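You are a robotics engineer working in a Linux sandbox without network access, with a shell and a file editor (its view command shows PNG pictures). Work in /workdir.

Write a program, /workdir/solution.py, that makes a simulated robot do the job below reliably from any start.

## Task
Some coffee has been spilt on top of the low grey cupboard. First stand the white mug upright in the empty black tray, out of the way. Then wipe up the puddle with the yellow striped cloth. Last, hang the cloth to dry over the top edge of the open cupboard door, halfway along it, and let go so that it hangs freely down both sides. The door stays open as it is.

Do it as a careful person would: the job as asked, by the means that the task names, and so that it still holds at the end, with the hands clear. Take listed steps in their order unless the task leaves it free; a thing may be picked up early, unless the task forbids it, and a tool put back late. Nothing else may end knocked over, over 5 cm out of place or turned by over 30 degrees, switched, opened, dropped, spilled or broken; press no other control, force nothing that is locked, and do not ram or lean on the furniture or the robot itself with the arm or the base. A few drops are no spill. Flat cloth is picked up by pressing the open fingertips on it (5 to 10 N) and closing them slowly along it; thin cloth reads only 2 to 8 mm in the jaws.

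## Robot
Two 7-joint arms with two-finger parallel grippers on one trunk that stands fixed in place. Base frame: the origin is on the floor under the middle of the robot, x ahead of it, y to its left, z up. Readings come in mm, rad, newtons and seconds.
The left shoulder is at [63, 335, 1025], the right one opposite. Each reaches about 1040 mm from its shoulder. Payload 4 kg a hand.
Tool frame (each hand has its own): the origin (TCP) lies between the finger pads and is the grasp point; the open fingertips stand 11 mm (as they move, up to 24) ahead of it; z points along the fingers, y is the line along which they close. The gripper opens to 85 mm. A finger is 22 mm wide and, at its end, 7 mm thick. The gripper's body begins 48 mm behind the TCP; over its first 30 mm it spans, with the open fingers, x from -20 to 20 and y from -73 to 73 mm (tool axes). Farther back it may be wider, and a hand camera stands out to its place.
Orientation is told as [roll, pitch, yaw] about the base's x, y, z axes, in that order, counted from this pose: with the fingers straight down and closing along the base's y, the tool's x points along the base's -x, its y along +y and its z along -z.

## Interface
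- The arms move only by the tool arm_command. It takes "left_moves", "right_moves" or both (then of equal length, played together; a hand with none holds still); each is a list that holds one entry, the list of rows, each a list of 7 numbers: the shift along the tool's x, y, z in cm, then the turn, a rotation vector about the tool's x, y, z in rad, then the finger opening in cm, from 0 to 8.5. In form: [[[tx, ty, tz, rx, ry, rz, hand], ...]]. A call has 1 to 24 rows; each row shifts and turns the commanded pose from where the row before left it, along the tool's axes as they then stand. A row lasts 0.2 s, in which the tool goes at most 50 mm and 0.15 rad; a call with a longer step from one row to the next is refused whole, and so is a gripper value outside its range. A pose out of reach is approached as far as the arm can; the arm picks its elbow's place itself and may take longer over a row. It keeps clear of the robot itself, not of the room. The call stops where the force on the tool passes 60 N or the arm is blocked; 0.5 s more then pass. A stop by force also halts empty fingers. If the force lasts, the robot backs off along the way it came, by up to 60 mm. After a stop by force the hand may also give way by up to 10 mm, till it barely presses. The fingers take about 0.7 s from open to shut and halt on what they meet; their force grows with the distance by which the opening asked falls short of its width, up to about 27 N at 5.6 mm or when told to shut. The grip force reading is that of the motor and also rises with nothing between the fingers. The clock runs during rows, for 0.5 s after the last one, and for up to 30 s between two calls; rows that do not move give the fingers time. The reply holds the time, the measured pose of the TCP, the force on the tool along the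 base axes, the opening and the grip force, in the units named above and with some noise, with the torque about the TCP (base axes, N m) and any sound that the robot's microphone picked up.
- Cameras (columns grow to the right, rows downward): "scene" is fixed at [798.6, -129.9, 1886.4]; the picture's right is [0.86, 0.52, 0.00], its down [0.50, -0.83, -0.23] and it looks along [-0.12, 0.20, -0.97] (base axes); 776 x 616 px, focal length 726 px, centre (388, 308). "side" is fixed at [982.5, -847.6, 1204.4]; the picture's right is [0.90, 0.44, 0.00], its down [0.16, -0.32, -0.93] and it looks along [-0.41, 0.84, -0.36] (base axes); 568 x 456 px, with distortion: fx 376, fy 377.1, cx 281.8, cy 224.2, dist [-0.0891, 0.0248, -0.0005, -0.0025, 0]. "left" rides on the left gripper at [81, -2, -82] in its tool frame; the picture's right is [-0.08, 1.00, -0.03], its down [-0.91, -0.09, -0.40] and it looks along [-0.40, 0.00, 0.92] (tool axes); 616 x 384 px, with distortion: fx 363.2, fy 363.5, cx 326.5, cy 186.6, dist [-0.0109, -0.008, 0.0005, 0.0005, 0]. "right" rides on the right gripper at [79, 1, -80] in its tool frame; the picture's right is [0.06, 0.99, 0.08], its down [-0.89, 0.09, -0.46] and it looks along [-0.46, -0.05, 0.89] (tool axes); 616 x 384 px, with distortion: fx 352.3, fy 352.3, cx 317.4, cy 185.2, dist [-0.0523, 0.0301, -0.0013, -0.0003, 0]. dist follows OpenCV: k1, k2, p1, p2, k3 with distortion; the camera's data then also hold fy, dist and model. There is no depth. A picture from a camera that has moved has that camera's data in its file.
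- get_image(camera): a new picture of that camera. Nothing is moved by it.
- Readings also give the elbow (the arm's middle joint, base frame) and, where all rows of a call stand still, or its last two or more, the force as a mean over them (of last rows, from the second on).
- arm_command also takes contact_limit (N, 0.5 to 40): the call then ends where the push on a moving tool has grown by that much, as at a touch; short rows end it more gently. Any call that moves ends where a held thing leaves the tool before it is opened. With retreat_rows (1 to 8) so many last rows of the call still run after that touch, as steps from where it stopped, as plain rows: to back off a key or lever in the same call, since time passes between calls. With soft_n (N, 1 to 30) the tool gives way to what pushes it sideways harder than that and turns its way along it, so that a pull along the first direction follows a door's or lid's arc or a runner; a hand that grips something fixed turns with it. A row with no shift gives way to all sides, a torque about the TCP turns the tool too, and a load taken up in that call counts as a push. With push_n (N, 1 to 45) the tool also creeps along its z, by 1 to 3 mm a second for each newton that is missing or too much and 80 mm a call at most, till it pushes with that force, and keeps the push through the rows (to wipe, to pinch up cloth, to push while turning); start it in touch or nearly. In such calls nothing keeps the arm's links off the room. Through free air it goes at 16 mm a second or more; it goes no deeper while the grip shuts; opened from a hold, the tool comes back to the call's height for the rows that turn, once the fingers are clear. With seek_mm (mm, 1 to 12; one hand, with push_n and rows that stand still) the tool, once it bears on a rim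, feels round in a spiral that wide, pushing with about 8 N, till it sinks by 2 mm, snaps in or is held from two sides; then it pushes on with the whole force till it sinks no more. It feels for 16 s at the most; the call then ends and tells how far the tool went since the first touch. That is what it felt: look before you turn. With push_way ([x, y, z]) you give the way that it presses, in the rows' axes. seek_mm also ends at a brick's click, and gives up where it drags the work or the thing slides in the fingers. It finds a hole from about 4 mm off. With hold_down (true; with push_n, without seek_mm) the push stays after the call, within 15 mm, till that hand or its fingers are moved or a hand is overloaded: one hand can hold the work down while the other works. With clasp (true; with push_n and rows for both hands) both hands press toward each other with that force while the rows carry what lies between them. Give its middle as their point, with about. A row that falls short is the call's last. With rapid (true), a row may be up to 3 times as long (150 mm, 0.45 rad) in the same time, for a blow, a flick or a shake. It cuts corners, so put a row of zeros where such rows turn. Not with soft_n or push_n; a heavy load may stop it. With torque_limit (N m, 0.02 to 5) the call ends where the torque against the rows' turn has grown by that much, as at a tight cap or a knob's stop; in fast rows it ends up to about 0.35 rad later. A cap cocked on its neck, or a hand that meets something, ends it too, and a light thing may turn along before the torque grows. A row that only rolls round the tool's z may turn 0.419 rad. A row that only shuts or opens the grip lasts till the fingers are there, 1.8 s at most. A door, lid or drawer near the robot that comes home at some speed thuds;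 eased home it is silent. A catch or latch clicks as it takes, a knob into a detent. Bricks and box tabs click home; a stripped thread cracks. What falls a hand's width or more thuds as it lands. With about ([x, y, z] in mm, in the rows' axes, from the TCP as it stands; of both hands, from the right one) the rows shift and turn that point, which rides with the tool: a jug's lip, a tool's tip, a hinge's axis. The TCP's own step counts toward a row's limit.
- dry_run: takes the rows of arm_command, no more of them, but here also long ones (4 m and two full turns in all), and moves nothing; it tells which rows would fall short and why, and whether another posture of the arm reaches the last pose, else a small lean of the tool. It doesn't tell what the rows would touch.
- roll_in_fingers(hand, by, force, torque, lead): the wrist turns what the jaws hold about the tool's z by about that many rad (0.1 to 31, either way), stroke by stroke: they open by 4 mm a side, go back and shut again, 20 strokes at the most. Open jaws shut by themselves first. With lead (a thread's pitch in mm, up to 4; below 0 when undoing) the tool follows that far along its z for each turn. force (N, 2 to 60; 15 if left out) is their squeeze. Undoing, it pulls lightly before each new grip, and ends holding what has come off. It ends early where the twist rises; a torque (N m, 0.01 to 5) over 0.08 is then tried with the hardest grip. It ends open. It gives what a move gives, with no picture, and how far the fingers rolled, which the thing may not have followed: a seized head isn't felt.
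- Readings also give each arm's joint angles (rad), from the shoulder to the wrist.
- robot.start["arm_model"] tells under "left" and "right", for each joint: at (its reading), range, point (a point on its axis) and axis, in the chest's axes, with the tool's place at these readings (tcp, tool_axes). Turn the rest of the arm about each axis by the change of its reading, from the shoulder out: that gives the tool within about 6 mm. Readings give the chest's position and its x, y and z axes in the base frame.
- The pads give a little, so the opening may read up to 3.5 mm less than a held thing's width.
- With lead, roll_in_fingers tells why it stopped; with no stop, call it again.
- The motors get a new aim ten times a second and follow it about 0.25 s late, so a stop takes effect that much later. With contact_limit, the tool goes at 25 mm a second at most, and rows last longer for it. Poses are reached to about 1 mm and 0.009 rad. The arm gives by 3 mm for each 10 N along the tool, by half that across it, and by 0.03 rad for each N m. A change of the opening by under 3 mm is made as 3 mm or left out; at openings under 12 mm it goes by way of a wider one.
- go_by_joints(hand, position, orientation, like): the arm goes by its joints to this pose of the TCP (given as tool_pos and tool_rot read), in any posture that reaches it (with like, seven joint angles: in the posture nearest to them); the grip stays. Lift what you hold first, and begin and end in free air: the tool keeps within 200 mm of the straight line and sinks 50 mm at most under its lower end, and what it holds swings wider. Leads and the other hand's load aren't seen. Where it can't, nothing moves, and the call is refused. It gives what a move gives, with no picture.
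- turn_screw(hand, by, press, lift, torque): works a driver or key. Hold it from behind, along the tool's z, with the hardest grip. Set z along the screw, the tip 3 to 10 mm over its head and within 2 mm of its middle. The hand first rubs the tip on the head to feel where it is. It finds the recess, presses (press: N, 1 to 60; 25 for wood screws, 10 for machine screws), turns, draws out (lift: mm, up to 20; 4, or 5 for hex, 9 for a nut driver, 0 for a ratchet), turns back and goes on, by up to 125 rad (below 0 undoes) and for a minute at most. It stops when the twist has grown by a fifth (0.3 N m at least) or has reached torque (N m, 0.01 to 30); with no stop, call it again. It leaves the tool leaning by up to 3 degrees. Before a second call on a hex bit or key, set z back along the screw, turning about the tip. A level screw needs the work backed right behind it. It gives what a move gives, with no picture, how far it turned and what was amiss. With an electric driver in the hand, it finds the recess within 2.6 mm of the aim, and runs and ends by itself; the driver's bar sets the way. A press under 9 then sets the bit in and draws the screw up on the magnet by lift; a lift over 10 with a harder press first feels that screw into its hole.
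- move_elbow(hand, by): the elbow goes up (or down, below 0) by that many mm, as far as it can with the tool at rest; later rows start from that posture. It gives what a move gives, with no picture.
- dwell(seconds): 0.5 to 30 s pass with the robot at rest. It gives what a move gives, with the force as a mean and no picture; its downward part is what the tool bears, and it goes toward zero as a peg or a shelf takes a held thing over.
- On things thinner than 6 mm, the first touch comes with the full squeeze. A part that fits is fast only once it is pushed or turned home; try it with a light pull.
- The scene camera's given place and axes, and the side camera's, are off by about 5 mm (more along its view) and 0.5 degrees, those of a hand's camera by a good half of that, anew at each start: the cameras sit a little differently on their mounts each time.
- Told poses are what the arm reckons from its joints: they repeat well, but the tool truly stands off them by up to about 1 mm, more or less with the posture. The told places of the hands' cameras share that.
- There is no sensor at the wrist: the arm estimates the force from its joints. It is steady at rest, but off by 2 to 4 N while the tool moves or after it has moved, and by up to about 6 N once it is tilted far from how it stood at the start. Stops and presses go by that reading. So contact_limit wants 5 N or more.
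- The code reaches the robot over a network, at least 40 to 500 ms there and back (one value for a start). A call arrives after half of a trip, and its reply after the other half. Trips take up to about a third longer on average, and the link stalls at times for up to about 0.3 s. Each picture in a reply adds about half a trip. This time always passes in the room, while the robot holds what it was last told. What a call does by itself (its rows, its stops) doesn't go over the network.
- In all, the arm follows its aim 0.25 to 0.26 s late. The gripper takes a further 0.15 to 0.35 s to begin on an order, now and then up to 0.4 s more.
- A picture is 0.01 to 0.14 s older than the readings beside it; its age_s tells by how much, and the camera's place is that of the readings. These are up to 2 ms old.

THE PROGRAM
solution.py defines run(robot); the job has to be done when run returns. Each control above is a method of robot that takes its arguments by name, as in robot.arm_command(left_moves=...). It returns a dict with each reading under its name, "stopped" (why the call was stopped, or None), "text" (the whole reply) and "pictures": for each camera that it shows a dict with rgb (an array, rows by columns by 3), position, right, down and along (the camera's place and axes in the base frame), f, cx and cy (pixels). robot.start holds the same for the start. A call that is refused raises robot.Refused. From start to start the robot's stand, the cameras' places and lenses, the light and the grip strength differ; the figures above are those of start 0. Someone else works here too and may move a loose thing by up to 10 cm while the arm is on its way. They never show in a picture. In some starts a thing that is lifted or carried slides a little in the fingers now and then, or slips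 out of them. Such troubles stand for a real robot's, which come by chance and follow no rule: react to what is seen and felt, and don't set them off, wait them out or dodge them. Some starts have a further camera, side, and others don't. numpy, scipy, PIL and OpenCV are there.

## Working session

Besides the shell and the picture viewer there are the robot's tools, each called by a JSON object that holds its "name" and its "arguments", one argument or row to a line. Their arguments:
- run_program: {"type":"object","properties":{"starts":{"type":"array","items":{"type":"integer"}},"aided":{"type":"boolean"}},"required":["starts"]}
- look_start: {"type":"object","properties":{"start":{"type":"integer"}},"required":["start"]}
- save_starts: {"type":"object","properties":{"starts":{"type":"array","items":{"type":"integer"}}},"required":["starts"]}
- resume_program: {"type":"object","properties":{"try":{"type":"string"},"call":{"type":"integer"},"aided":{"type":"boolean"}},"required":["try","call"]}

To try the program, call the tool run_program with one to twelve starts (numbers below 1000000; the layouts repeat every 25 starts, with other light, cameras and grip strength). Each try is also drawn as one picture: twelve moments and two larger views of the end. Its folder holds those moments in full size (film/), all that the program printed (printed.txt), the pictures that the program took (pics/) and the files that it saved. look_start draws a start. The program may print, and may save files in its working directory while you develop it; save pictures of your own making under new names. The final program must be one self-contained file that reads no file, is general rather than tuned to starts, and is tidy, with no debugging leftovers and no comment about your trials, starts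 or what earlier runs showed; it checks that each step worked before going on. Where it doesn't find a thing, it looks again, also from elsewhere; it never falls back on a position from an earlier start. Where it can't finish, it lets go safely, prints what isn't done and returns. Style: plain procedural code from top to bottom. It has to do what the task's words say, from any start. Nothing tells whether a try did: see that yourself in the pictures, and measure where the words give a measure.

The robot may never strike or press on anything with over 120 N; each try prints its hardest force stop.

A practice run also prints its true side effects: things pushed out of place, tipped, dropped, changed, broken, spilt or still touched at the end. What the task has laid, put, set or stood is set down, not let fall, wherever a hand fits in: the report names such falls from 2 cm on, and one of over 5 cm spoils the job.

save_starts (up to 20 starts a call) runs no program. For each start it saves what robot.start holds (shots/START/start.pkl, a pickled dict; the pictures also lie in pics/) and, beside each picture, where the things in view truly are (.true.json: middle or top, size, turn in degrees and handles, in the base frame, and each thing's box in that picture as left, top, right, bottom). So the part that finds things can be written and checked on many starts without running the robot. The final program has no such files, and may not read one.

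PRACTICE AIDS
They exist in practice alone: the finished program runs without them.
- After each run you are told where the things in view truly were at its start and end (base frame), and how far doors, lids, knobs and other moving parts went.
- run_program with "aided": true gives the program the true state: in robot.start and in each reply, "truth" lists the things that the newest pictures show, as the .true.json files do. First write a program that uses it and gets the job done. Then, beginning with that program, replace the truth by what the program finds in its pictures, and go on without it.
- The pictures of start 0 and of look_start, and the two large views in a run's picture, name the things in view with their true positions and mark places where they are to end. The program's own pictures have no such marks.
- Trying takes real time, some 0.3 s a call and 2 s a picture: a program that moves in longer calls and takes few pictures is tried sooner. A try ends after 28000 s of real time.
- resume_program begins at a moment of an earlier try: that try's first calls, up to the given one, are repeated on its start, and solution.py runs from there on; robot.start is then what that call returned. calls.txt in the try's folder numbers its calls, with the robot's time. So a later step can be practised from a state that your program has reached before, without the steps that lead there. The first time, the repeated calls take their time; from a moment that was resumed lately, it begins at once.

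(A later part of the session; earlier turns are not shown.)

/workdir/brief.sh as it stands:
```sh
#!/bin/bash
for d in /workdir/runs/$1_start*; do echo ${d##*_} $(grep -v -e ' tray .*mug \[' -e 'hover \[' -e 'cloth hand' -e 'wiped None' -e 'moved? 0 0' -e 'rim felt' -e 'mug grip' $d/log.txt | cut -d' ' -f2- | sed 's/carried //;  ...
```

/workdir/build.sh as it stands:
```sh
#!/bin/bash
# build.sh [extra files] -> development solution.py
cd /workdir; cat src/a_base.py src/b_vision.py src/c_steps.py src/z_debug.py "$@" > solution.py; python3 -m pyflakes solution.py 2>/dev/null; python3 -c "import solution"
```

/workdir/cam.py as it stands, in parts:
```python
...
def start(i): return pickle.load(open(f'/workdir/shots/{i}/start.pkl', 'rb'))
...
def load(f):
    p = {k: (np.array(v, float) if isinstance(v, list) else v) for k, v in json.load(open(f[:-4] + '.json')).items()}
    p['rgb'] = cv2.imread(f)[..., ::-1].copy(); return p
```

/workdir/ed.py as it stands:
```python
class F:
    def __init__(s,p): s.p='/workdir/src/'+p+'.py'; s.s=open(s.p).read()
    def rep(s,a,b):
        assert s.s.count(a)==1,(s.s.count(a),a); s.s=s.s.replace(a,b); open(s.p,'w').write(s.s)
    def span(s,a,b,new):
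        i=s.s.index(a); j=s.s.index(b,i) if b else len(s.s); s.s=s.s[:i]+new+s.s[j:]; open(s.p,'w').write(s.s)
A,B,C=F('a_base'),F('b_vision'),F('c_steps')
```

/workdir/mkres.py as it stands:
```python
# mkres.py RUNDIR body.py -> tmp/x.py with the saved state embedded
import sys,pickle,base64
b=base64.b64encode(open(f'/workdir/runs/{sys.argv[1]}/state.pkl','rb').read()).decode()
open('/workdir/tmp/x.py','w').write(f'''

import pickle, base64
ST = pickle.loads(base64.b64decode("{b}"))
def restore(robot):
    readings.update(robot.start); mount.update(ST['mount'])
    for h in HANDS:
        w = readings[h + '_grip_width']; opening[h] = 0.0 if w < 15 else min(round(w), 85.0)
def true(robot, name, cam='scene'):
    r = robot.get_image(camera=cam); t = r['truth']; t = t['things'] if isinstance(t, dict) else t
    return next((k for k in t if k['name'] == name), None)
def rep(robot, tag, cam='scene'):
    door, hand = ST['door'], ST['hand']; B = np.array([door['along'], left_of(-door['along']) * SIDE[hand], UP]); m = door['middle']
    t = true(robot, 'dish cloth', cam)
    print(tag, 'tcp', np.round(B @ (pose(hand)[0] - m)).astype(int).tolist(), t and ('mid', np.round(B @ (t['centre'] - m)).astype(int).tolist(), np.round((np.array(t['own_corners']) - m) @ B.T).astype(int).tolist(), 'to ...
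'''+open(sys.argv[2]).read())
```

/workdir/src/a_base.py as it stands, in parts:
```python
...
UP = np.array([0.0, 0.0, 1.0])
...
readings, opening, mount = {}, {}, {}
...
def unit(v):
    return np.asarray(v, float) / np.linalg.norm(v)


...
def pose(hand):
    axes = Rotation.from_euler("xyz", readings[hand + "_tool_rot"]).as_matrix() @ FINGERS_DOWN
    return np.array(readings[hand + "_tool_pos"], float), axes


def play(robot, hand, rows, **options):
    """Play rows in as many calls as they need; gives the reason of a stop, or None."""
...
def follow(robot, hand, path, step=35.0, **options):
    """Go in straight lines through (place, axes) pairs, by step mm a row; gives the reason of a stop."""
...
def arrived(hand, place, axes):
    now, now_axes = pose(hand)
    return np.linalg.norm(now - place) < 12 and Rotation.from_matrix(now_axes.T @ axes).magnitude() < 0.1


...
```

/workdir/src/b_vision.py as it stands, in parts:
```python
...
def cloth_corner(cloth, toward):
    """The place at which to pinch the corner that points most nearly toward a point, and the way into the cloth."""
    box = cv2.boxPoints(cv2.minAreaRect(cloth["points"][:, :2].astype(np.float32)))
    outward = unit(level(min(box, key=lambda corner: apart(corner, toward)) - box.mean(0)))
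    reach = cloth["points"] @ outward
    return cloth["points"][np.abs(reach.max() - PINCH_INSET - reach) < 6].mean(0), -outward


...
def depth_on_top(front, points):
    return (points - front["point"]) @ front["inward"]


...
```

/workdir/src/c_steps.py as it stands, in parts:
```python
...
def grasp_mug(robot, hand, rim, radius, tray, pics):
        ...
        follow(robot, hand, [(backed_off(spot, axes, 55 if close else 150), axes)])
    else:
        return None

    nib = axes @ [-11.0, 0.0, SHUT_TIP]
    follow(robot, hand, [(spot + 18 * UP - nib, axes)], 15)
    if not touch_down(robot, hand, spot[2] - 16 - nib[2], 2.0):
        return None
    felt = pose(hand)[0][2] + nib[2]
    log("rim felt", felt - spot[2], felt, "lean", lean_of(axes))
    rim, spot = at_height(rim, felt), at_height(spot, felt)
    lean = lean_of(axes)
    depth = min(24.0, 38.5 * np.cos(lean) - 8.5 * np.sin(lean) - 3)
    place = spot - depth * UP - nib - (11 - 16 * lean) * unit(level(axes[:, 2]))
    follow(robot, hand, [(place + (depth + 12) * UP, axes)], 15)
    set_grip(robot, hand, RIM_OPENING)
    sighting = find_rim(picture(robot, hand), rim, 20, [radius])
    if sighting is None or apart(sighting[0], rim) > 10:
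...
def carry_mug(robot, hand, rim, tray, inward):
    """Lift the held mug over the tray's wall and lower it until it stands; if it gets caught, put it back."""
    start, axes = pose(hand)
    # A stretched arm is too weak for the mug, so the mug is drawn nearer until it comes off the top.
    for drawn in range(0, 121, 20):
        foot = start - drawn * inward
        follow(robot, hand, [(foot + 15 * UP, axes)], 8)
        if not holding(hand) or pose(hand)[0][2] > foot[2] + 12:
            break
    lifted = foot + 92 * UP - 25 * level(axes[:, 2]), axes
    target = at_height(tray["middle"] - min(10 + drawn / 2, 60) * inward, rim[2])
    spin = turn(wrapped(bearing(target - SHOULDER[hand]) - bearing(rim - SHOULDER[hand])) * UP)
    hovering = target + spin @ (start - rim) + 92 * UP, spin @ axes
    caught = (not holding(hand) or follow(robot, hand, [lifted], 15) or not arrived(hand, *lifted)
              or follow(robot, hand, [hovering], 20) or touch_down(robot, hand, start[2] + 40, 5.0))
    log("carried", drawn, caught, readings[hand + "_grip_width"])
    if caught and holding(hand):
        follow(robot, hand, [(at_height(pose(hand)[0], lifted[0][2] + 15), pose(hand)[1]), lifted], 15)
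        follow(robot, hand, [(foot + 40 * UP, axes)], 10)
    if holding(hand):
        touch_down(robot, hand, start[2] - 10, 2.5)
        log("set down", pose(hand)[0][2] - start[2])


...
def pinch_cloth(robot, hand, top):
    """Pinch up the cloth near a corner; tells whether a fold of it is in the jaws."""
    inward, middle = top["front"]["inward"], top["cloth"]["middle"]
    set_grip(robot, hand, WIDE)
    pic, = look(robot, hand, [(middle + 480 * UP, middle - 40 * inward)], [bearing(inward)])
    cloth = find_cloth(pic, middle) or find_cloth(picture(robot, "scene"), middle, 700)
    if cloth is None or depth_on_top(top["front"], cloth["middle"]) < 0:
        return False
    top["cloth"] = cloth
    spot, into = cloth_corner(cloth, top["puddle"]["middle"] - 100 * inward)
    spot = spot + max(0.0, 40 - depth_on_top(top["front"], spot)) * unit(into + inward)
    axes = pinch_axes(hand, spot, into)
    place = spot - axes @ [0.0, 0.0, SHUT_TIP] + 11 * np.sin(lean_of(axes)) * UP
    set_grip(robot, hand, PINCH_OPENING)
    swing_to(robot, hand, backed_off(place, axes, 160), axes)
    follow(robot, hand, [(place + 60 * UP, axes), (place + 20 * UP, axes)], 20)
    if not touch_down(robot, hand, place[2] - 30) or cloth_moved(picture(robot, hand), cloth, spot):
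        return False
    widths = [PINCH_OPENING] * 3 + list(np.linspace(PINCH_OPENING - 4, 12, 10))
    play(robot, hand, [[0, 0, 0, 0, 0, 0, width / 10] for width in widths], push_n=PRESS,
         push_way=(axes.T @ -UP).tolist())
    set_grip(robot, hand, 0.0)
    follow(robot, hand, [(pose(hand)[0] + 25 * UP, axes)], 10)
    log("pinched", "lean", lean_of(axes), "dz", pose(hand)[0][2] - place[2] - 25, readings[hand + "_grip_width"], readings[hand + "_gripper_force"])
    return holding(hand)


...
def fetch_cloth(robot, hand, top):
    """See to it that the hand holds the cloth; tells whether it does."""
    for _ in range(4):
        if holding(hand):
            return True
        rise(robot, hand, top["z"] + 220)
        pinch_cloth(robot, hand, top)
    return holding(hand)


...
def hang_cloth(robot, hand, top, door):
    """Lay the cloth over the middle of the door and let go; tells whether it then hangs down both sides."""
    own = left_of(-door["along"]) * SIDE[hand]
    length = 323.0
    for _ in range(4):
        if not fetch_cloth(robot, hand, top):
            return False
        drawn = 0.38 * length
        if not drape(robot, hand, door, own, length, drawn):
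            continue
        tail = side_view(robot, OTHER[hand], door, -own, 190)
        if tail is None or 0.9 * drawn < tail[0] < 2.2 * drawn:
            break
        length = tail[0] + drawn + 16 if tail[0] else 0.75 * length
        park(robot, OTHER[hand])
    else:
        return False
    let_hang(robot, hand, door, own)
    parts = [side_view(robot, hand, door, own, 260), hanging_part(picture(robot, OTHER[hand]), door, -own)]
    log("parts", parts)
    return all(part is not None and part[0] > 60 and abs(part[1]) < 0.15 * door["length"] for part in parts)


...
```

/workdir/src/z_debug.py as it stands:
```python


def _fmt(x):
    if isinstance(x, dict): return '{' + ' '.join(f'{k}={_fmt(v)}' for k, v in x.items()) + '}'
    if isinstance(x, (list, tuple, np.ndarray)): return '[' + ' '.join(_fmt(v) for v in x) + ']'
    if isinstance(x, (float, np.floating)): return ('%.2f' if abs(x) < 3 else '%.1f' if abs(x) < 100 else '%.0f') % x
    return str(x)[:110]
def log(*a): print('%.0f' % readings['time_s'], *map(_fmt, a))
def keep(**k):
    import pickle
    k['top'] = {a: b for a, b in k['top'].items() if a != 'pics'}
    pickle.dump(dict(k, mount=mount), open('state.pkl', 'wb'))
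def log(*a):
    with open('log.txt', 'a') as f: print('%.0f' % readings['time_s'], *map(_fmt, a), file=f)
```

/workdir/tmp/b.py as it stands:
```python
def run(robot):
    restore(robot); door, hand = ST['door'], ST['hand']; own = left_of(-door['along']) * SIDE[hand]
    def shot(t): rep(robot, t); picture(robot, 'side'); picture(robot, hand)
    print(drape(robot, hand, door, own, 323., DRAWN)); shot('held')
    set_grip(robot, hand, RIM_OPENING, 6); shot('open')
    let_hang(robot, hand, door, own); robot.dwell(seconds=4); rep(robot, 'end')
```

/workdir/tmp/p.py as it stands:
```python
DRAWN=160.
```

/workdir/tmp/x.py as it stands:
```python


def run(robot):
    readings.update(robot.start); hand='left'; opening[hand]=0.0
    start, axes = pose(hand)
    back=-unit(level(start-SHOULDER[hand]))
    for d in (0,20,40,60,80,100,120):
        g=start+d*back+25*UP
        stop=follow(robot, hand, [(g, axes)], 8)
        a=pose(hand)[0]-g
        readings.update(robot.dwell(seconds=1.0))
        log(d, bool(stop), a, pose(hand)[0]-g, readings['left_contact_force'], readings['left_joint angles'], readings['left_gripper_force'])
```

```bash
cd /workdir && for s in 10 25 26 29 32 36 37 38 39; do echo $s $(python3 -c "
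import pickle;s=pickle.load(open('runs/019_start$s/state.pkl','rb'));print(s['hand'],s['door']['middle'].round(),s['door']['along'].round(2))") $(awk '/get_image/{if(p==NR-1)print $1; p=NR}' runs/019_start$s/calls.txt | tr '\n' ' '); done; python3 mkres.py 019_start36 tmp/b.py; echo "DRAWN=123." > tmp/p.py && ./build.sh tmp/x.py tmp/p.py
```

```text
10 left [453. -58. 704.] [-0.72 -0.69 0. ] 56 63 77
25 left [ 430. -216. 701.] [-0.99 0.15 0. ] 68 75 88
26 left [428. -56. 695.] [-0.66 -0.75 0. ] 62 69 83
29 right [ 266. -510. 698.] [-0.96 -0.27 0. ] 56 63 77
32 left [377. -15. 716.] [-0.7 -0.72 0. ] 56 63 77
36 left [442. -75. 693.] [-0.7 -0.71 0. ] 64 71 85
37 right [ 242. -508. 708.] [-1. -0.03 0. ] 55 62 76
38 left [ 471. -214. 710.] [-1. 0.07 0. ] 98 105 118
39 right [ 214. -496. 712.] [-1. 0.02 0. ] 55 62 75
```

{"name": "resume_program", "arguments": {
  "try": "019_start36",
  "call": 71,
  "aided": true
}}

```text
start 36: the program ran to its end; ended at 249 s after 18 calls; force stops 0; side effects: none; picture: runs/025_start36/film.png
truly, at the start (base frame, mm): mug middle [562.0, 603.0, 769.0], turned 59.0 degrees; tray top [327.0, 689.0, 727.0], turned -42.0 degrees; dish cloth middle [659.0, 369.0, 723.0], its own corners [[441.0, 329.0, 723.0], [690.0, 158.0, 724.0], [867.0, 405.0, 723.0], [618.0, 576.0, 723.0]], 100% lying open; letter tray middle [327.0, 689.0, 757.0], turned -42.0 degrees
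truly, at the end (base frame, mm): mug middle [319.0, 711.0, 773.0], turned 87.0 degrees; tray top [327.0, 689.0, 727.0], turned -42.0 degrees; dish cloth middle [444.0, -76.0, 645.0], its own corners [[399.0, -100.0, 528.0], [456.0, -113.0, 634.0], [404.0, -153.0, 531.0], [457.0, -103.0, 619.0]], 13% lying open
truly, parts that move: right low cupboard door turns from 0 (shut) to 108 (open) degrees: 90 at the start, 90 to 90 on the way, 90 at the end
True
held tcp [26, 75, -76] ('mid', [1, 3, -44], [[82, 84, -101], [11, -40, -57], [74, -26, -165], [4, -34, -72]], 'top', 15)
open tcp [27, 76, -76] ('mid', [0, -2, -48], [[49, 13, -165], [18, -37, -59], [83, -28, -162], [10, -30, -74]], 'top', 15)
end tcp [26, 160, 240] ('mid', [0, -2, -48], [[49, 13, -165], [18, -37, -59], [83, -28, -162], [10, -30, -74]], 'top', 15)
```

```bash
cd /workdir && echo "DRAWN=80." > tmp/p.py && ./build.sh tmp/x.py tmp/p.py
```

```text
(no output)
```

{"name": "resume_program", "arguments": {
  "try": "019_start36",
  "call": 71,
  "aided": true
}}

```text
start 36: the program ran to its end; ended at 248 s after 17 calls; force stops 0; side effects: none; picture: runs/026_start36/film.png
truly, at the start (base frame, mm): mug middle [562.0, 603.0, 769.0], turned 59.0 degrees; tray top [327.0, 689.0, 727.0], turned -42.0 degrees; dish cloth middle [659.0, 369.0, 723.0], its own corners [[441.0, 329.0, 723.0], [690.0, 158.0, 724.0], [867.0, 405.0, 723.0], [618.0, 576.0, 723.0]], 100% lying open; letter tray middle [327.0, 689.0, 757.0], turned -42.0 degrees
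truly, at the end (base frame, mm): mug middle [319.0, 711.0, 773.0], turned 87.0 degrees; tray top [327.0, 689.0, 727.0], turned -42.0 degrees; dish cloth middle [447.0, -87.0, 619.0], its own corners [[401.0, -84.0, 585.0], [448.0, -126.0, 566.0], [399.0, -152.0, 466.0], [452.0, -114.0, 553.0]], 12% lying open
truly, parts that move: right low cupboard door turns from 0 (shut) to 108 (open) degrees: 90 at the start, 90 to 90 on the way, 90 at the end
True
held tcp [28, 74, -23] ('mid', [3, -7, -61], [[83, 83, -48], [23, -42, -109], [75, -26, -213], [11, -37, -121]], 'top', 14)
open tcp [28, 75, -23] ('mid', [6, -12, -74], [[35, 22, -108], [33, -40, -127], [86, -23, -227], [21, -34, -140]], 'top', 15)
end tcp [29, 160, 240] ('mid', [6, -12, -74], [[36, 23, -108], [33, -40, -127], [86, -23, -227], [21, -34, -140]], 'top', 15)
```

```bash
cd /workdir && python3 mkres.py 019_start39 tmp/b.py; echo "DRAWN=123." > tmp/p.py && ./build.sh tmp/x.py tmp/p.py
```

```text
(no output)
```

{"name": "resume_program", "arguments": {
  "try": "019_start39",
  "call": 62,
  "aided": true
}}

```text
start 39: the program ran to its end; ended at 220 s after 17 calls; force stops 0; side effects: none; picture: runs/027_start39/film.png
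truly, at the start (base frame, mm): mug middle [790.0, -105.0, 783.0], turned 9.0 degrees; tray top [694.0, 104.0, 740.0], turned -89.0 degrees; dish cloth middle [685.0, -357.0, 737.0], its own corners [[507.0, -223.0, 737.0], [551.0, -523.0, 738.0], [852.0, -485.0, 737.0], [809.0, -186.0, 737.0]], 100% lying open; letter tray middle [694.0, 104.0, 767.0], turned -89.0 degrees
truly, at the end (base frame, mm): mug middle [710.0, 119.0, 786.0], turned 25.0 degrees; tray top [695.0, 105.0, 740.0], turned -89.0 degrees; dish cloth middle [258.0, -488.0, 655.0], its own corners [[218.0, -510.0, 546.0], [185.0, -484.0, 636.0], [310.0, -456.0, 520.0], [245.0, -426.0, 647.0]], 10% lying open
truly, parts that move: right low cupboard door turns from 0 (shut) to 108 (open) degrees: 90 at the start, 90 to 90 on the way, 90 at the end; top drawer unit drawer slides from 0 (shut) to 455 (open) mm: 0 at the start, 0 to 0 on the way, 0 at the end
True
held tcp [-12, 73, -76] ('mid', [-41, -2, -53], [[18, 66, -105], [27, -11, -77], [-96, -42, -189], [-32, -74, -61]], 'top', 12)
open tcp [-12, 73, -76] ('mid', [-44, -8, -57], [[-4, 13, -166], [29, -11, -76], [-95, -41, -192], [-30, -70, -65]], 'top', 12)
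end tcp [-12, 158, 239] ('mid', [-44, -8, -57], [[-4, 14, -166], [29, -11, -76], [-95, -41, -192], [-30, -70, -65]], 'top', 12)
```

```bash
cd /workdir && head -32 runs/019_start38/log.txt | cut -c1-150; sed -n 8,32p runs/019_start38/calls.txt | awk '{printf "%s:%s:%s ", $1,$2,substr($4,1,3)}'; echo; python3 - <<'E'
import json,glob
for s in range(15):
    f=glob.glob(f'shots/{s}/pics/*scene*.true.json') or glob.glob(f'shots/{s}/**/*scene*.true.json',recursive=True)
    t=json.load(open(f[0])); t=t['things'] if isinstance(t,dict) else t
    for k in t:
        if k['name']=='mug' or (s==0 and 'tray' in k['name']): print(s,{a:b for a,b in k.items() if a not in('box',)})
E
```

```text
21 tray [896 399 779] mug [[993 173 829] 35.1]
29 hover [-1.04 0.40 -0.24]
30 hover [0.39 -0.36 -0.40]
36 rim felt -3.1 826 lean 0.77
43 mug grip 8.1 [-0.66 0.06 -0.38]
46 carried 0 True 8.1
56 set down 0.20
68 tray [899 395 779] mug [[990 175 826] 35.4]
75 hover [-1.08 0.81 -0.21]
76 hover [0.79 0.70 -0.81]
82 rim felt -6.6 819 lean 0.77
97 tray [899 394 779] mug [[990 172 826] 35.4]
104 hover [-1.61 0.57 -0.28]
105 hover [0.88 0.36 -0.65]
110 rim felt -7.4 819 lean 0.77
119 mug grip 9.7 [-1.29 0.24 1.82]
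128 carried 0 False 9.7
132 set down 4.2
145 tray [898 397 779] mug [[885 393 832] 35.2]
163 door True {middle=[471 -214 710] along=[-1.00 0.07 0.00] length=514}
163 cloth hand [0.44 2.50]
184 cloth moved? 0 0
209 pinched lean 0.32 dz -14.4 2.10 70.9
226 wiped None lean 0.48 [-3.3 -1.80 9.9] 2.10
230 stain [7.3 4.6]
248 wiped None lean 0.48 [-4.1 -0.40 8.3] 2.10
253 stain [0.00 0.00]
268 draped None lean 0.20 2.10 70.8
271 side view right 0.38 [447 -511 921] [201 11.2]
282 side view left 0.44 [562 17.1 967] [177 3.2]
282 parts [[177 3.2] [201 11.2]]
8:26.4:arm 9:28.9:go_ 10:29.0:get 11:30.5:arm 12:30.6:get 13:31.8:arm 14:35.8:arm 15:36.7:arm 16:38.5:arm 17:38.5:get 18:40.8:arm 19:43.1:arm 20:44.1:arm 21:45.9:arm 22:47.0:arm 23:49.1:arm 24:52.5:arm 25:55.7:arm 26:58.4:arm 27:61.1:arm 28:63.2:arm 29:65.8:go_ 30:65.8:get 31:67.6:go_ 32:67.7:get 
0 {'name': 'mug', 'centre': [1006.0, 141.0, 776.0], 'size': [119.0, 80.0, 98.0], 'yaw': 12.0, 'tilt': 0, 'foot_top_z': [727.0, 824.0], 'handles': [[1060.0, 152.0, 784.0]]}
0 {'name': 'tray', 'top': [885.0, 358.0, 731.0], 'size': [224.0, 308.0], 'yaw': -87.0}
0 {'name': 'letter tray', 'centre': [885.0, 358.0, 757.0], 'size': [238.0, 323.0, 61.0], 'yaw': -87.0, 'tilt': 0, 'foot_top_z': [727.0, 788.0]}
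1 {'name': 'mug', 'centre': [499.0, 639.0, 775.0], 'size': [122.0, 82.0, 100.0], 'yaw': 64.0, 'tilt': 0, 'foot_top_z': [725.0, 825.0], 'handles': [[523.0, 690.0, 783.0]]}
2 {'name': 'mug', 'centre': [590.0, 594.0, 782.0], 'size': [119.0, 80.0, 98.0], 'yaw': 55.0, 'tilt': 0, 'foot_top_z': [733.0, 831.0], 'handles': [[622.0, 639.0, 790.0]]}
3 {'name': 'mug', 'centre': [647.0, 546.0, 781.0], 'size': [124.0, 84.0, 102.0], 'yaw': 33.0, 'tilt': 0, 'foot_top_z': [730.0, 832.0], 'handles': [[695.0, 577.0, 789.0]]}
4 {'name': 'mug', 'centre': [850.0, -59.0, 775.0], 'size': [122.0, 82.0, 100.0], 'yaw': 8.0, 'tilt': 0, 'foot_top_z': [725.0, 824.0], 'handles': [[905.0, -51.0, 783.0]]}
5 {'name': 'mug', 'centre': [933.0, 9.0, 777.0], 'size': [108.0, 73.0, 89.0], 'yaw': 0.0, 'tilt': 0, 'foot_top_z': [732.0, 821.0], 'handles': [[983.0, 9.0, 784.0]]}
6 {'name': 'mug', 'centre': [576.0, 558.0, 790.0], 'size': [125.0, 84.0, 103.0], 'yaw': 43.0, 'tilt': 0, 'foot_top_z': [738.0, 841.0], 'handles': [[619.0, 598.0, 798.0]]}
7 {'name': 'mug', 'centre': [520.0, 676.0, 788.0], 'size': [117.0, 79.0, 96.0], 'yaw': 58.0, 'tilt': 0, 'foot_top_z': [740.0, 836.0], 'handles': [[549.0, 722.0, 796.0]]}
8 {'name': 'mug', 'centre': [570.0, 587.0, 767.0], 'size': [115.0, 77.0, 94.0], 'yaw': 27.0, 'tilt': 0, 'foot_top_z': [720.0, 814.0], 'handles': [[617.0, 611.0, 775.0]]}
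9 {'name': 'mug', 'centre': [552.0, 603.0, 786.0], 'size': [124.0, 84.0, 102.0], 'yaw': 37.0, 'tilt': 0, 'foot_top_z': [735.0, 837.0], 'handles': [[598.0, 637.0, 794.0]]}
10 {'name': 'mug', 'centre': [554.0, 613.0, 775.0], 'size': [110.0, 74.0, 90.0], 'yaw': 34.0, 'tilt': 0, 'foot_top_z': [730.0, 820.0], 'handles': [[596.0, 642.0, 782.0]]}
11 {'name': 'mug', 'centre': [562.0, 603.0, 769.0], 'size': [114.0, 77.0, 94.0], 'yaw': 59.0, 'tilt': 0, 'foot_top_z': [722.0, 816.0], 'handles': [[589.0, 648.0, 777.0]]}
12 {'name': 'mug', 'centre': [852.0, -125.0, 783.0], 'size': [122.0, 82.0, 100.0], 'yaw': 0.0, 'tilt': 0, 'foot_top_z': [732.0, 833.0], 'handles': [[908.0, -125.0, 791.0]]}
13 {'name': 'mug', 'centre': [1011.0, 166.0, 782.0], 'size': [107.0, 72.0, 88.0], 'yaw': -9.0, 'tilt': 0, 'foot_top_z': [738.0, 826.0], 'handles': [[1061.0, 159.0, 789.0]]}
14 {'name': 'mug', 'centre': [790.0, -105.0, 783.0], 'size': [113.0, 76.0, 93.0], 'yaw': 9.0, 'tilt': 0, 'foot_top_z': [736.0, 829.0], 'handles': [[842.0, -97.0, 790.0]]}
```

```bash
cd /workdir; grep -h 'rim felt' runs/01[789]_start*/log.txt runs/017_start*/printed.txt 2>/dev/null | awk '{printf "%s(%s) ", $4,$7}'; cat tmp/mugonly.py; cat > tmp/q.py <<'E'
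def run(robot):
    r=robot.start
    for k in ('left_tool_pos','left_tool_rot','left_contact_force','left_joint angles','stopped'): print(k,r.get(k))
    r=robot.dwell(seconds=2)
    for k in ('left_tool_pos','left_contact_force'): print(k,r.get(k))
E
./build.sh tmp/q.py
```

```text
-0.30(0.30) -6.3(0.50) -5.4(0.77) 1.51(0.30) 0.73(0.72) 1.97(0.75) 1.92(0.30) -4.9(0.77) -0.84(0.30) 0.24(0.30) 0.99(0.79) -1.25(0.30) -0.28(0.30) 0.37(0.30) 0.90(0.70) 2.10(0.75) -0.49(0.30) -2.13(0.30) -3.2(0.30) -1.48(0.30) 1.07(0.75) 0.32(0.30) 0.80(0.70) 1.19(0.30) -0.07(0.30) -1.49(0.66) -3.1(0.77) -6.6(0.77) -7.4(0.77) 3.4(0.44) 1.50(0.72) 

def work(robot, to_do):
    top = survey(robot)
    keep(top=top)
    if top and stand_mug(robot, top): to_do.clear()
    raise SystemExit if 0 else _Done(to_do)
class _Done(Exception): pass
_run = run
def run(robot):
    try: _run(robot)
    except _Done as e: print('ok' if not e.args[0] else 'FAIL')
```

{"name": "resume_program", "arguments": {
  "try": "019_start38",
  "call": 21
}}

```text
start 38: the program ran to its end; ended at 48 s after 1 calls; force stops 0; side effects: mug is still touched; picture: runs/028_start38/film.png
truly, at the start (base frame, mm): mug middle [1011.0, 166.0, 782.0], turned -9.0 degrees; tray top [893.0, 386.0, 742.0], turned -84.0 degrees; dish cloth middle [928.0, -73.0, 738.0], its own corners [[739.0, 42.0, 739.0], [811.0, -252.0, 739.0], [1108.0, -185.0, 739.0], [1035.0, 109.0, 739.0]], 100% lying open
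truly, at the end (base frame, mm): mug middle [991.0, 175.0, 875.0], turned -1.0 degrees; tray top [893.0, 386.0, 742.0], turned -84.0 degrees; dish cloth middle [928.0, -73.0, 738.0], its own corners [[739.0, 42.0, 739.0], [811.0, -252.0, 739.0], [1108.0, -185.0, 739.0], [1035.0, 109.0, 739.0]], 100% lying open; letter tray middle [893.0, 386.0, 771.0], turned -84.0 degrees
left_tool_pos [962.7, 144.2, 935.3]
left_tool_rot [0.005, 0.777, 2.976]
left_contact_force [1.2, -0.9, 1.8]
left_joint angles [0.206, 1.197, -0.021, 0.445, 0.065, 0.724, -0.068]
stopped None
left_tool_pos [961.0, 144.8, 923.9]
left_contact_force [1.0, 1.3, -1.5]
```

```bash
cd /workdir && python3 - <<'E'
from ed import *
C.rep('''    felt = pose(hand)[0][2] + nib[2]
''','''    felt = np.clip(pose(hand)[0][2] + nib[2], spot[2] - 3, spot[2] + 6)
''')
C.rep('''or follow(robot, hand, [lifted], 15) or not arrived(hand, *lifted)''','''or follow(robot, hand, [lifted], 15) or pose(hand)[0][2] < lifted[0][2] - 12''')
C.rep('''    top["cloth"] = cloth
    spot, into = cloth_corner(cloth, top["puddle"]["middle"] - 100 * inward)
    spot = spot + max(0.0, 40 - depth_on_top(top["front"], spot)) * unit(into + inward)
''','''    spot, into = cloth_corner(cloth, top["puddle"]["middle"] - 100 * inward)
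    spot = spot + max(0.0, 40 - depth_on_top(top["front"], spot)) * unit(into + inward)
    top["cloth"] = dict(cloth, hangs=0.88 * np.linalg.norm(cloth["points"] - spot, axis=1).max())
''')
C.rep('''    length = 323.0
    for _ in range(4):
        if not fetch_cloth(robot, hand, top):
            return False
        drawn = 0.38 * length
''','''    for _ in range(4):
        if not fetch_cloth(robot, hand, top):
            return False
        length = top["cloth"]["hangs"]
        drawn = 0.37 * length
        log("length", length)
''')
C.rep('''        length = tail[0] + drawn + 16 if tail[0] else 0.75 * length
''','''        top["cloth"]["hangs"] = tail[0] + drawn + 16 if tail[0] else 0.75 * length
''')
E
python3 - <<'E'
import pickle
s=pickle.load(open('/workdir/shots/0/start.pkl','rb'))
m=s['arm_model']['left']
print([j['range'] for j in m['joints']] if 'joints' in m else m)
E
./build.sh tmp/mugonly.py
```

```text
{'at': [0.56601, 0.77772, 1.12556, 1.4282, -0.70092, 1.37183, -2.56057], 'range': [[-3.05433, 3.05433], [-2.19911, 2.19911], [-3.05433, 3.05433], [0.03491, 2.53073], [-3.05433, 3.05433], [-2.04204, 2.04204], [-3.05433, 3.05433]], 'point': [[60.0, 330.0, -128.4], [62.9, 334.5, 0.0], [190.9, 260.8, 149.9], [317.5, 177.1, 295.8], [490.3, 284.7, 250.5], [577.2, 341.5, 229.6], [577.2, 341.5, 62.1]], 'axis': [[0.0, 0.0, -1.0], [0.5362, 0.8441, 0.0], [0.5922, -0.3762, 0.7126], [-0.3119, 0.7083, 0.6332], [0.8196, 0.5377, -0.1978], [-0.5484, 0.8362, 0.0013], [-0.0008, 0.001, -1.0]], 'slides': [False, False, False, False, False, False, False], 'tcp': [577.0, 341.7, -79.9], 'tool_axes': [[-1.0, 0.0006, 0.0008], [0.0006, 1.0, 0.001], [-0.0008, 0.001, -1.0]]}
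```

{"name": "run_program", "arguments": {
  "starts": [31,33,34,35,50,51,52,53,54,55,56,57]
}}

```text
start 31: the program ran to its end; ended at 71 s after 31 calls; force stops 0; side effects: none; picture: runs/029_start31/film.png
truly, at the start (base frame, mm): mug middle [576.0, 558.0, 790.0], turned 43.0 degrees; tray top [346.0, 647.0, 742.0], turned -43.0 degrees; dish cloth middle [671.0, 320.0, 739.0], its own corners [[451.0, 285.0, 739.0], [697.0, 108.0, 739.0], [879.0, 352.0, 739.0], [634.0, 528.0, 739.0]], 100% lying open; letter tray middle [346.0, 647.0, 771.0], turned -43.0 degrees
truly, at the end (base frame, mm): mug middle [348.0, 680.0, 794.0], turned 65.0 degrees; tray top [346.0, 647.0, 742.0], turned -43.0 degrees; dish cloth middle [671.0, 320.0, 739.0], its own corners [[451.0, 285.0, 739.0], [697.0, 108.0, 739.0], [879.0, 352.0, 739.0], [634.0, 528.0, 739.0]], 100% lying open
ok

start 33: the program ran to its end; ended at 72 s after 37 calls; force stops 0; side effects: none; picture: runs/029_start33/film.png
truly, at the start (base frame, mm): mug middle [570.0, 587.0, 767.0], turned 27.0 degrees; tray top [348.0, 670.0, 724.0], turned -46.0 degrees; dish cloth middle [660.0, 331.0, 721.0], its own corners [[439.0, 304.0, 721.0], [678.0, 118.0, 722.0], [870.0, 354.0, 721.0], [631.0, 540.0, 721.0]], 100% lying open; letter tray middle [348.0, 670.0, 751.0], turned -46.0 degrees
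truly, at the end (base frame, mm): mug middle [360.0, 688.0, 771.0], turned 42.0 degrees; dish cloth middle [660.0, 331.0, 721.0], its own corners [[439.0, 304.0, 721.0], [678.0, 118.0, 722.0], [870.0, 354.0, 721.0], [631.0, 540.0, 721.0]], 100% lying open
ok

start 34: the program ran to its end; ended at 70 s after 31 calls; force stops 0; side effects: none; picture: runs/029_start34/film.png
truly, at the start (base frame, mm): mug middle [552.0, 603.0, 786.0], turned 37.0 degrees; tray top [312.0, 678.0, 739.0], turned -39.0 degrees; dish cloth middle [663.0, 379.0, 735.0], its own corners [[447.0, 326.0, 736.0], [707.0, 170.0, 736.0], [869.0, 427.0, 736.0], [609.0, 583.0, 736.0]], 100% lying open; letter tray middle [312.0, 678.0, 766.0], turned -39.0 degrees
truly, at the end (base frame, mm): mug middle [318.0, 697.0, 790.0], turned 64.0 degrees; tray top [312.0, 678.0, 739.0], turned -39.0 degrees; dish cloth middle [663.0, 379.0, 735.0], its own corners [[447.0, 326.0, 736.0], [707.0, 170.0, 736.0], [869.0, 427.0, 736.0], [609.0, 583.0, 736.0]], 100% lying open
ok

start 35: the program ran to its end; ended at 69 s after 31 calls; force stops 0; side effects: none; picture: runs/029_start35/film.png
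truly, at the start (base frame, mm): mug middle [554.0, 613.0, 775.0], turned 34.0 degrees; tray top [307.0, 680.0, 734.0], turned -38.0 degrees; dish cloth middle [662.0, 385.0, 730.0], its own corners [[447.0, 330.0, 730.0], [708.0, 177.0, 731.0], [867.0, 436.0, 730.0], [605.0, 589.0, 730.0]], 100% lying open; letter tray middle [307.0, 680.0, 762.0], turned -38.0 degrees
truly, at the end (base frame, mm): mug middle [304.0, 706.0, 779.0], turned 57.0 degrees; tray top [307.0, 680.0, 734.0], turned -38.0 degrees; dish cloth middle [662.0, 385.0, 730.0], its own corners [[447.0, 330.0, 730.0], [708.0, 177.0, 731.0], [867.0, 436.0, 730.0], [605.0, 589.0, 730.0]], 100% lying open
ok

start 50: the program ran to its end; ended at 76 s after 31 calls; force stops 0; side effects: none; picture: runs/029_start50/film.png
truly, at the start (base frame, mm): mug middle [1006.0, 141.0, 776.0], turned 12.0 degrees; tray top [885.0, 358.0, 731.0], turned -87.0 degrees; dish cloth middle [897.0, -103.0, 727.0], its own corners [[714.0, 22.0, 728.0], [771.0, -275.0, 728.0], [1071.0, -224.0, 728.0], [1013.0, 73.0, 728.0]], 100% lying open
truly, at the end (base frame, mm): mug middle [907.0, 367.0, 779.0], turned 24.0 degrees; tray top [885.0, 358.0, 731.0], turned -87.0 degrees; dish cloth middle [897.0, -103.0, 727.0], its own corners [[714.0, 22.0, 728.0], [771.0, -275.0, 728.0], [1071.0, -224.0, 728.0], [1013.0, 73.0, 728.0]], 100% lying open
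ok

start 51: the program ran to its end; ended at 64 s after 31 calls; force stops 0; side effects: none; picture: runs/029_start51/film.png
truly, at the start (base frame, mm): mug middle [499.0, 639.0, 775.0], turned 64.0 degrees; tray top [272.0, 704.0, 729.0], turned -39.0 degrees; dish cloth middle [623.0, 404.0, 725.0], its own corners [[407.0, 352.0, 726.0], [666.0, 195.0, 726.0], [828.0, 453.0, 726.0], [569.0, 609.0, 726.0]], 100% lying open; letter tray middle [272.0, 704.0, 756.0], turned -39.0 degrees; smeared printout middle [16.0, 865.0, 725.0], its own corners [[-158.0, 812.0, 725.0], [8.0, 684.0, 725.0], [189.0, 919.0, 725.0], [23.0, 1047.0, 725.0]], 100% lying open; copier plug middle [226.0, 1110.0, 895.0], turned -41.0 degrees; copier cord middle [150.0, 1120.0, 756.0]
truly, at the end (base frame, mm): mug middle [270.0, 723.0, 778.0], turned 92.0 degrees; tray top [272.0, 704.0, 729.0], turned -39.0 degrees; dish cloth middle [623.0, 404.0, 725.0], its own corners [[407.0, 352.0, 726.0], [666.0, 195.0, 726.0], [828.0, 453.0, 726.0], [569.0, 609.0, 726.0]], 100% lying open
ok

start 52: the program ran to its end; ended at 68 s after 31 calls; force stops 0; side effects: none; picture: runs/029_start52/film.png
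truly, at the start (base frame, mm): mug middle [590.0, 594.0, 782.0], turned 55.0 degrees; dish cloth middle [684.0, 353.0, 734.0], its own corners [[464.0, 323.0, 734.0], [705.0, 140.0, 734.0], [894.0, 379.0, 734.0], [653.0, 562.0, 734.0]], 100% lying open; letter tray middle [368.0, 688.0, 765.0], turned -45.0 degrees
truly, at the end (base frame, mm): mug middle [367.0, 717.0, 786.0], turned 77.0 degrees; tray top [368.0, 688.0, 737.0], turned -45.0 degrees; dish cloth middle [684.0, 353.0, 734.0], its own corners [[464.0, 323.0, 734.0], [705.0, 140.0, 734.0], [894.0, 379.0, 734.0], [653.0, 562.0, 734.0]], 100% lying open
ok

start 53: the program ran to its end; ended at 67 s after 31 calls; force stops 0; side effects: none; picture: runs/029_start53/film.png
truly, at the start (base frame, mm): mug middle [647.0, 546.0, 781.0], turned 33.0 degrees; tray top [420.0, 657.0, 734.0], turned -49.0 degrees; dish cloth middle [710.0, 299.0, 731.0], its own corners [[488.0, 287.0, 731.0], [715.0, 86.0, 731.0], [921.0, 309.0, 731.0], [694.0, 510.0, 731.0]], 100% lying open; letter tray middle [420.0, 657.0, 762.0], turned -49.0 degrees
truly, at the end (base frame, mm): mug middle [428.0, 681.0, 785.0], turned 59.0 degrees; tray top [420.0, 657.0, 734.0], turned -49.0 degrees; dish cloth middle [710.0, 299.0, 731.0], its own corners [[488.0, 287.0, 731.0], [715.0, 86.0, 731.0], [921.0, 309.0, 731.0], [694.0, 510.0, 731.0]], 100% lying open
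ok

start 54: the program ran to its end; ended at 79 s after 32 calls; force stops 0; side effects: none; picture: runs/029_start54/film.png
truly, at the start (base frame, mm): mug middle [850.0, -59.0, 775.0], turned 8.0 degrees; tray top [748.0, 170.0, 729.0], turned -90.0 degrees; dish cloth middle [736.0, -291.0, 725.0], its own corners [[559.0, -157.0, 726.0], [601.0, -457.0, 726.0], [903.0, -420.0, 726.0], [861.0, -121.0, 726.0]], 100% lying open; letter tray middle [748.0, 170.0, 755.0], turned -90.0 degrees
truly, at the end (base frame, mm): mug middle [769.0, 182.0, 778.0], turned 21.0 degrees; tray top [748.0, 170.0, 729.0], turned -90.0 degrees; dish cloth middle [736.0, -291.0, 725.0], its own corners [[559.0, -157.0, 726.0], [601.0, -457.0, 726.0], [903.0, -420.0, 726.0], [861.0, -121.0, 726.0]], 100% lying open
ok

start 55: the program ran to its end; ended at 84 s after 31 calls; force stops 0; side effects: none; picture: runs/029_start55/film.png
truly, at the start (base frame, mm): mug middle [933.0, 9.0, 777.0], turned 0.0 degrees; tray top [819.0, 231.0, 737.0], turned -88.0 degrees; dish cloth middle [822.0, -230.0, 733.0], its own corners [[641.0, -102.0, 733.0], [693.0, -400.0, 734.0], [993.0, -354.0, 733.0], [942.0, -56.0, 733.0]], 100% lying open; letter tray middle [819.0, 231.0, 766.0], turned -88.0 degrees
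truly, at the end (base frame, mm): mug middle [839.0, 237.0, 781.0], turned 11.0 degrees; tray top [819.0, 231.0, 737.0], turned -88.0 degrees; dish cloth middle [822.0, -230.0, 733.0], its own corners [[641.0, -102.0, 733.0], [693.0, -400.0, 734.0], [993.0, -354.0, 733.0], [942.0, -56.0, 733.0]], 100% lying open
ok

start 56: the program ran to its end; ended at 67 s after 31 calls; force stops 0; side effects: none; picture: runs/029_start56/film.png
truly, at the start (base frame, mm): mug middle [576.0, 558.0, 790.0], turned 43.0 degrees; tray top [346.0, 647.0, 742.0], turned -43.0 degrees; dish cloth middle [671.0, 320.0, 739.0], its own corners [[451.0, 285.0, 739.0], [697.0, 108.0, 739.0], [879.0, 352.0, 739.0], [634.0, 528.0, 739.0]], 100% lying open; letter tray middle [346.0, 647.0, 771.0], turned -43.0 degrees
truly, at the end (base frame, mm): mug middle [349.0, 678.0, 794.0], turned 66.0 degrees; dish cloth middle [671.0, 320.0, 739.0], its own corners [[451.0, 285.0, 739.0], [697.0, 108.0, 739.0], [879.0, 352.0, 739.0], [634.0, 528.0, 739.0]], 100% lying open
ok

start 57: the program ran to its end; ended at 113 s after 48 calls; force stops 0; side effects: none; picture: runs/029_start57/film.png
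truly, at the start (base frame, mm): mug middle [521.0, 676.0, 788.0], turned 58.0 degrees; tray top [273.0, 749.0, 744.0], turned -42.0 degrees; dish cloth middle [603.0, 427.0, 740.0], its own corners [[385.0, 389.0, 741.0], [633.0, 216.0, 741.0], [812.0, 462.0, 741.0], [563.0, 635.0, 741.0]], 100% lying open; letter tray middle [273.0, 749.0, 774.0], turned -42.0 degrees
truly, at the end (base frame, mm): mug middle [279.0, 785.0, 792.0], turned 75.0 degrees; tray top [273.0, 749.0, 744.0], turned -42.0 degrees; dish cloth middle [603.0, 427.0, 740.0], its own corners [[385.0, 389.0, 741.0], [633.0, 216.0, 741.0], [812.0, 462.0, 741.0], [563.0, 635.0, 741.0]], 100% lying open
ok
```

```bash
cd /workdir && ./brief.sh 029
```

```text
start31 0 7.2|set down 3.9|
start33 0 6.7|set down 8.2|
start34 0 7.2|set down 4.2|
start35 0 3.5|set down 22.3|
start50 0 8.0|set down 3.9|
start51 0 6.7|set down 3.5|
start52 0 6.4|set down 4.0|
start53 0 7.2|set down 3.7|
start54 0 8.0|set down 3.8|
start55 0 7.1|set down 9.3|
start56 0 7.3|set down 4.6|
start57 0 6.8|set down 8.7|
```

```bash
cd /workdir && cat runs/029_start57/log.txt runs/029_start35/log.txt | cut -c1-120; ls runs/029_start35/film; cat mont.py; sed -n 19,31p runs/029_start35/calls.txt | awk '{printf "%s:%s:%s ", $1,$2,substr($4,1,3)}'; cat runs/017_start3/printed.txt | head -20 | cut -c1-200;  sed -n 17,31p runs/017_start3/calls.txt | awk '{printf "%s:%s:%s ", $1,$2,substr($4,1,3)}'
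```

```text
23 tray [275 771 777] mug [[512 668 836] 39.0]
32 hover [-1.74 -1.93 -0.50]
34 hover [1.50 0.75 -0.82]
40 rim felt -0.72 835 lean 0.30
58 tray [278 771 777] mug [[513 668 834] 39.1]
66 hover [-2.84 -1.80 -0.01]
69 hover [-0.09 1.98 -1.03]
74 rim felt 1.09 835 lean 0.30
84 mug grip 6.8 [-0.03 -0.10 -0.40]
94 carried 0 False 6.8
98 set down 8.7
112 tray [279 770 777] mug [[274 775 840] 38.8]
20 tray [306 703 772] mug [[542 609 826] 36.3]
31 hover [1.03 -2.63 -0.33]
33 hover [0.04 -1.35 0.00]
38 rim felt -3.0 823 lean 0.30
46 mug grip 6.7 [-0.72 -0.06 0.96]
55 carried 0 False 3.5
57 set down 22.3
69 tray [314 700 772] mug [[297 697 828] 36.1]
00_0s.png
01_8s.png
02_15s.png
03_20s.png
04_27s.png
05_33s.png
06_38s.png
07_43s.png
08_48s.png
09_62s.png
10_69s.png
11_69s.png
import sys, cv2, numpy as np
def mont(files, out, cols=3, w=None, labels=None):
    ims=[cv2.imread(f) if isinstance(f,str) else f for f in files]
    if w is None: w=ims[0].shape[1]
    ims=[cv2.resize(i,(w,int(i.shape[0]*w/i.shape[1])),interpolation=cv2.INTER_AREA if w<i.shape[1] else cv2.INTER_CUBIC) for i in ims]
    h=max(i.shape[0] for i in ims)
    rows=(len(ims)+cols-1)//cols
    M=np.zeros((rows*h,cols*w,3),np.uint8)
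    for k,i in enumerate(ims):
        r,c=divmod(k,cols)
        M[r*h:r*h+i.shape[0],c*w:(c+1)*w]=i
        l=labels[k] if labels else (files[k][-34:] if isinstance(files[k],str) else str(k))
        cv2.putText(M,str(l),(c*w+4,r*h+14),0,0.45,(0,255,0),1)
    cv2.imwrite(out,M)
if __name__=='__main__':
    mont(sys.argv[4:],sys.argv[1],int(sys.argv[2]),int(sys.argv[3]))
19:45.6:arm 20:46.6:arm 21:48.5:arm 22:51.9:arm 23:54.7:arm 24:57.2:arm 25:59.2:arm 26:61.6:arm 27:63.6:arm 28:65.3:go_ 29:65.5:get 30:68.6:go_ 31:68.7:get Not done: stand the mug in the tray; wipe up the puddle; hang the cloth over the door
17:40.0:arm 18:40.1:get 19:42.5:arm 20:44.5:arm 21:45.7:arm 22:47.6:arm 23:49.7:arm 24:52.1:arm 25:54.1:arm 26:56.6:go_ 27:56.7:get 28:60.0:go_ 29:60.2:get 30:65.7:go_ 31:65.9:get 
```

```bash
cd /workdir && ls runs/029_start57/pics | grep png | tr '\n' ' '; sed -n 12,22p runs/029_start57/calls.txt | awk '{printf "%s:%s:%s ", $1,$2,substr($4,1,3)}'; cat cam.py dev.py | head -70; cat > tmp/q.py <<'E'
def mugt(robot, cam):
    r = robot.get_image(camera=cam); t = r['truth']; t = t['things'] if isinstance(t, dict) else t
    k = next((k for k in t if k['name'] == 'mug'), None)
    return k and {a: k[a] for a in k if a in ('centre','tilt','yaw','foot_top_z','handles')}
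def run(robot):
    readings.update(robot.start); opening.update(left=0., right=85.)
    print(mugt(robot,'left'), mugt(robot,'scene') and 0, readings['left_moment'], readings['left_contact_force'], readings['left_grip_width'], readings['left_gripper_force'])
    print(play(robot,'left',[[0]*7]*10, push_n=8, push_way=(pose('left')[1].T@-UP).tolist()), pose('left')[0])
    print(mugt(robot,'left'), readings['left_grip_width'], readings['left_contact_force'])
    print(play(robot,'left',[[0]*7]*10, push_n=14, push_way=(pose('left')[1].T@-UP).tolist()), pose('left')[0])
    print(mugt(robot,'left'), readings['left_grip_width'], readings['left_contact_force'])
    print(robot.start['left_tool_pos'])
E
./build.sh tmp/q.py
```

```text
000_left.png 000_right.png 000_scene.png 000_side.png 005_scene.png 007_left.png 010_left.png 014_left.png 016_left.png 023_left.png 030_left.png 033_left.png 037_left.png 039_left.png 046_left.png 063_left.png 065_left.png 12:34.5:get 13:36.2:arm 14:39.9:arm 15:41.1:arm 16:43.3:arm 17:43.8:get 18:46.0:arm 19:48.9:arm 20:51.1:arm 21:54.3:go_ 22:54.9:get import numpy as np, cv2, pickle, json
def project(pic, P):
    d = np.asarray(P, float) - pic['position']
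    z = d @ pic['along']; zz = np.maximum(z, 1e-6)
    x, y = d @ pic['right'] / zz, d @ pic['down'] / zz
    k1, k2, p1, p2, k3 = pic.get('dist', np.zeros(5))
    r2 = x * x + y * y
    bad = (z < 10) | (r2 > 2.0)
    r2=np.minimum(r2,2.0)
    g = 1 + r2 * (k1 + r2 * (k2 + r2 * k3))
    u = (x * g + 2 * p1 * x * y + p2 * (r2 + 2 * x * x)) * pic['f'] + pic['cx']
    v = (y * g + p1 * (r2 + 2 * y * y) + 2 * p2 * x * y) * pic.get('fy', pic['f']) + pic['cy']
    return np.stack([np.where(bad, -1e4, u), np.where(bad, -1e4, v)], -1)
def rays(pic, uv):
    uv = np.asarray(uv, float).reshape(-1, 1, 2)
    K = np.array([[pic['f'], 0, pic['cx']], [0, pic.get('fy', pic['f']), pic['cy']], [0, 0, 1]])
    n = cv2.undistortPoints(uv, K, np.asarray(pic.get('dist', np.zeros(5)), float))[:, 0]
    return n[:, :1] * pic['right'] + n[:, 1:] * pic['down'] + pic['along']
def on_level(pic, uv, z):
    d = rays(pic, uv)
    return pic['position'] + d * ((z - pic['position'][2]) / d[:, 2:])
def ortho(pic, o, ex, ey, nx, ny, res):
    gx, gy = np.meshgrid(np.arange(nx) * res, np.arange(ny) * res)
    P = np.asarray(o, float) + gx[..., None] * np.asarray(ex) + gy[..., None] * np.asarray(ey)
    m = project(pic, P).astype(np.float32)
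    return cv2.remap(pic['rgb'], m[..., 0], m[..., 1], cv2.INTER_LINEAR)
def tri(obs):
    A = np.zeros((3, 3)); b = np.zeros(3)
    for pic, uv in obs:
        d = rays(pic, uv)[0]; d /= np.linalg.norm(d); M = np.eye(3) - np.outer(d, d); A += M; b += M @ pic['position']
    return np.linalg.solve(A, b)
def start(i): return pickle.load(open(f'/workdir/shots/{i}/start.pkl', 'rb'))
def truth(i):
    o={}
    for c in ('scene','side','left','right'):
        try:
            for k in json.load(open(f'/workdir/shots/{i}/pics/000_{c}.true.json'))['things']: o[k['name']]=k
        except FileNotFoundError: pass
    return o
def load(f):
    p = {k: (np.array(v, float) if isinstance(v, list) else v) for k, v in json.load(open(f[:-4] + '.json')).items()}
    p['rgb'] = cv2.imread(f)[..., ::-1].copy(); return p
import glob, json, sys, time
import cam
from mont import mont
for _f in ('a_base','b_vision'):
    try: exec(open(f'/workdir/src/{_f}.py').read())
    except FileNotFoundError: pass
def loadp(f, s=None, width=85.):
    p = cam.load(f); hand = next((h for h in HANDS if f.endswith(h + '.png')), None)
    if hand:
        d = f[:f.rindex('/')]
        p0 = cam.load(f'{d}/000_{hand}.png')
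        if s is not None and s < 15:
            st = cam.start(s); readings.update(st); t, R = pose(hand); seat = R.T @ (p0['position'] - t)
        else:
            R = FINGERS_DOWN; seat = np.array([80, 0, -81.])
        C0 = np.stack([p0[k] for k in ('right', 'down', 'along')], 1); C = np.stack([p[k] for k in ('right', 'down', 'along')], 1)
        A = C @ np.linalg.inv(R.T @ C0)
        readings[hand + '_tool_pos'] = p['position'] - A @ seat
        readings[hand + '_tool_rot'] = Rotation.from_matrix(A @ FINGERS_DOWN).as_euler('xyz'); readings[hand + '_grip_width'] = width
    return prepared(p, hand)
SS = [0, 1, 3, 4, 5, 7, 8, 9, 10, 12, 13, 14]
def survey(s):
    return [loadp(f, s) for f in sorted(glob.glob(f'/workdir/runs/013_start{s}/pics/*.png')) if '/000_' not in f]
def tr(s):
    t = cam.truth(s); m = t['mug']; R = m['size'][1] / 2
    c = np.array(m['centre']) - (m['size'][0] / 2 - R) * way(np.radians(m['yaw'])); c[2] = m['foot_top_z'][1]
    return dict(z0=m['foot_top_z'][0], mug=c, R=R, yaw=np.radians(m['yaw']), tray=np.array(t['letter tray']['centre']), tsize=t['letter tray']['size'], n=way(np.radians(t['letter tray']['yaw'] + 90)), cloth=np.array(t['dish cloth']['own_corners']))
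def show(p, polys=(), pts=()):
```

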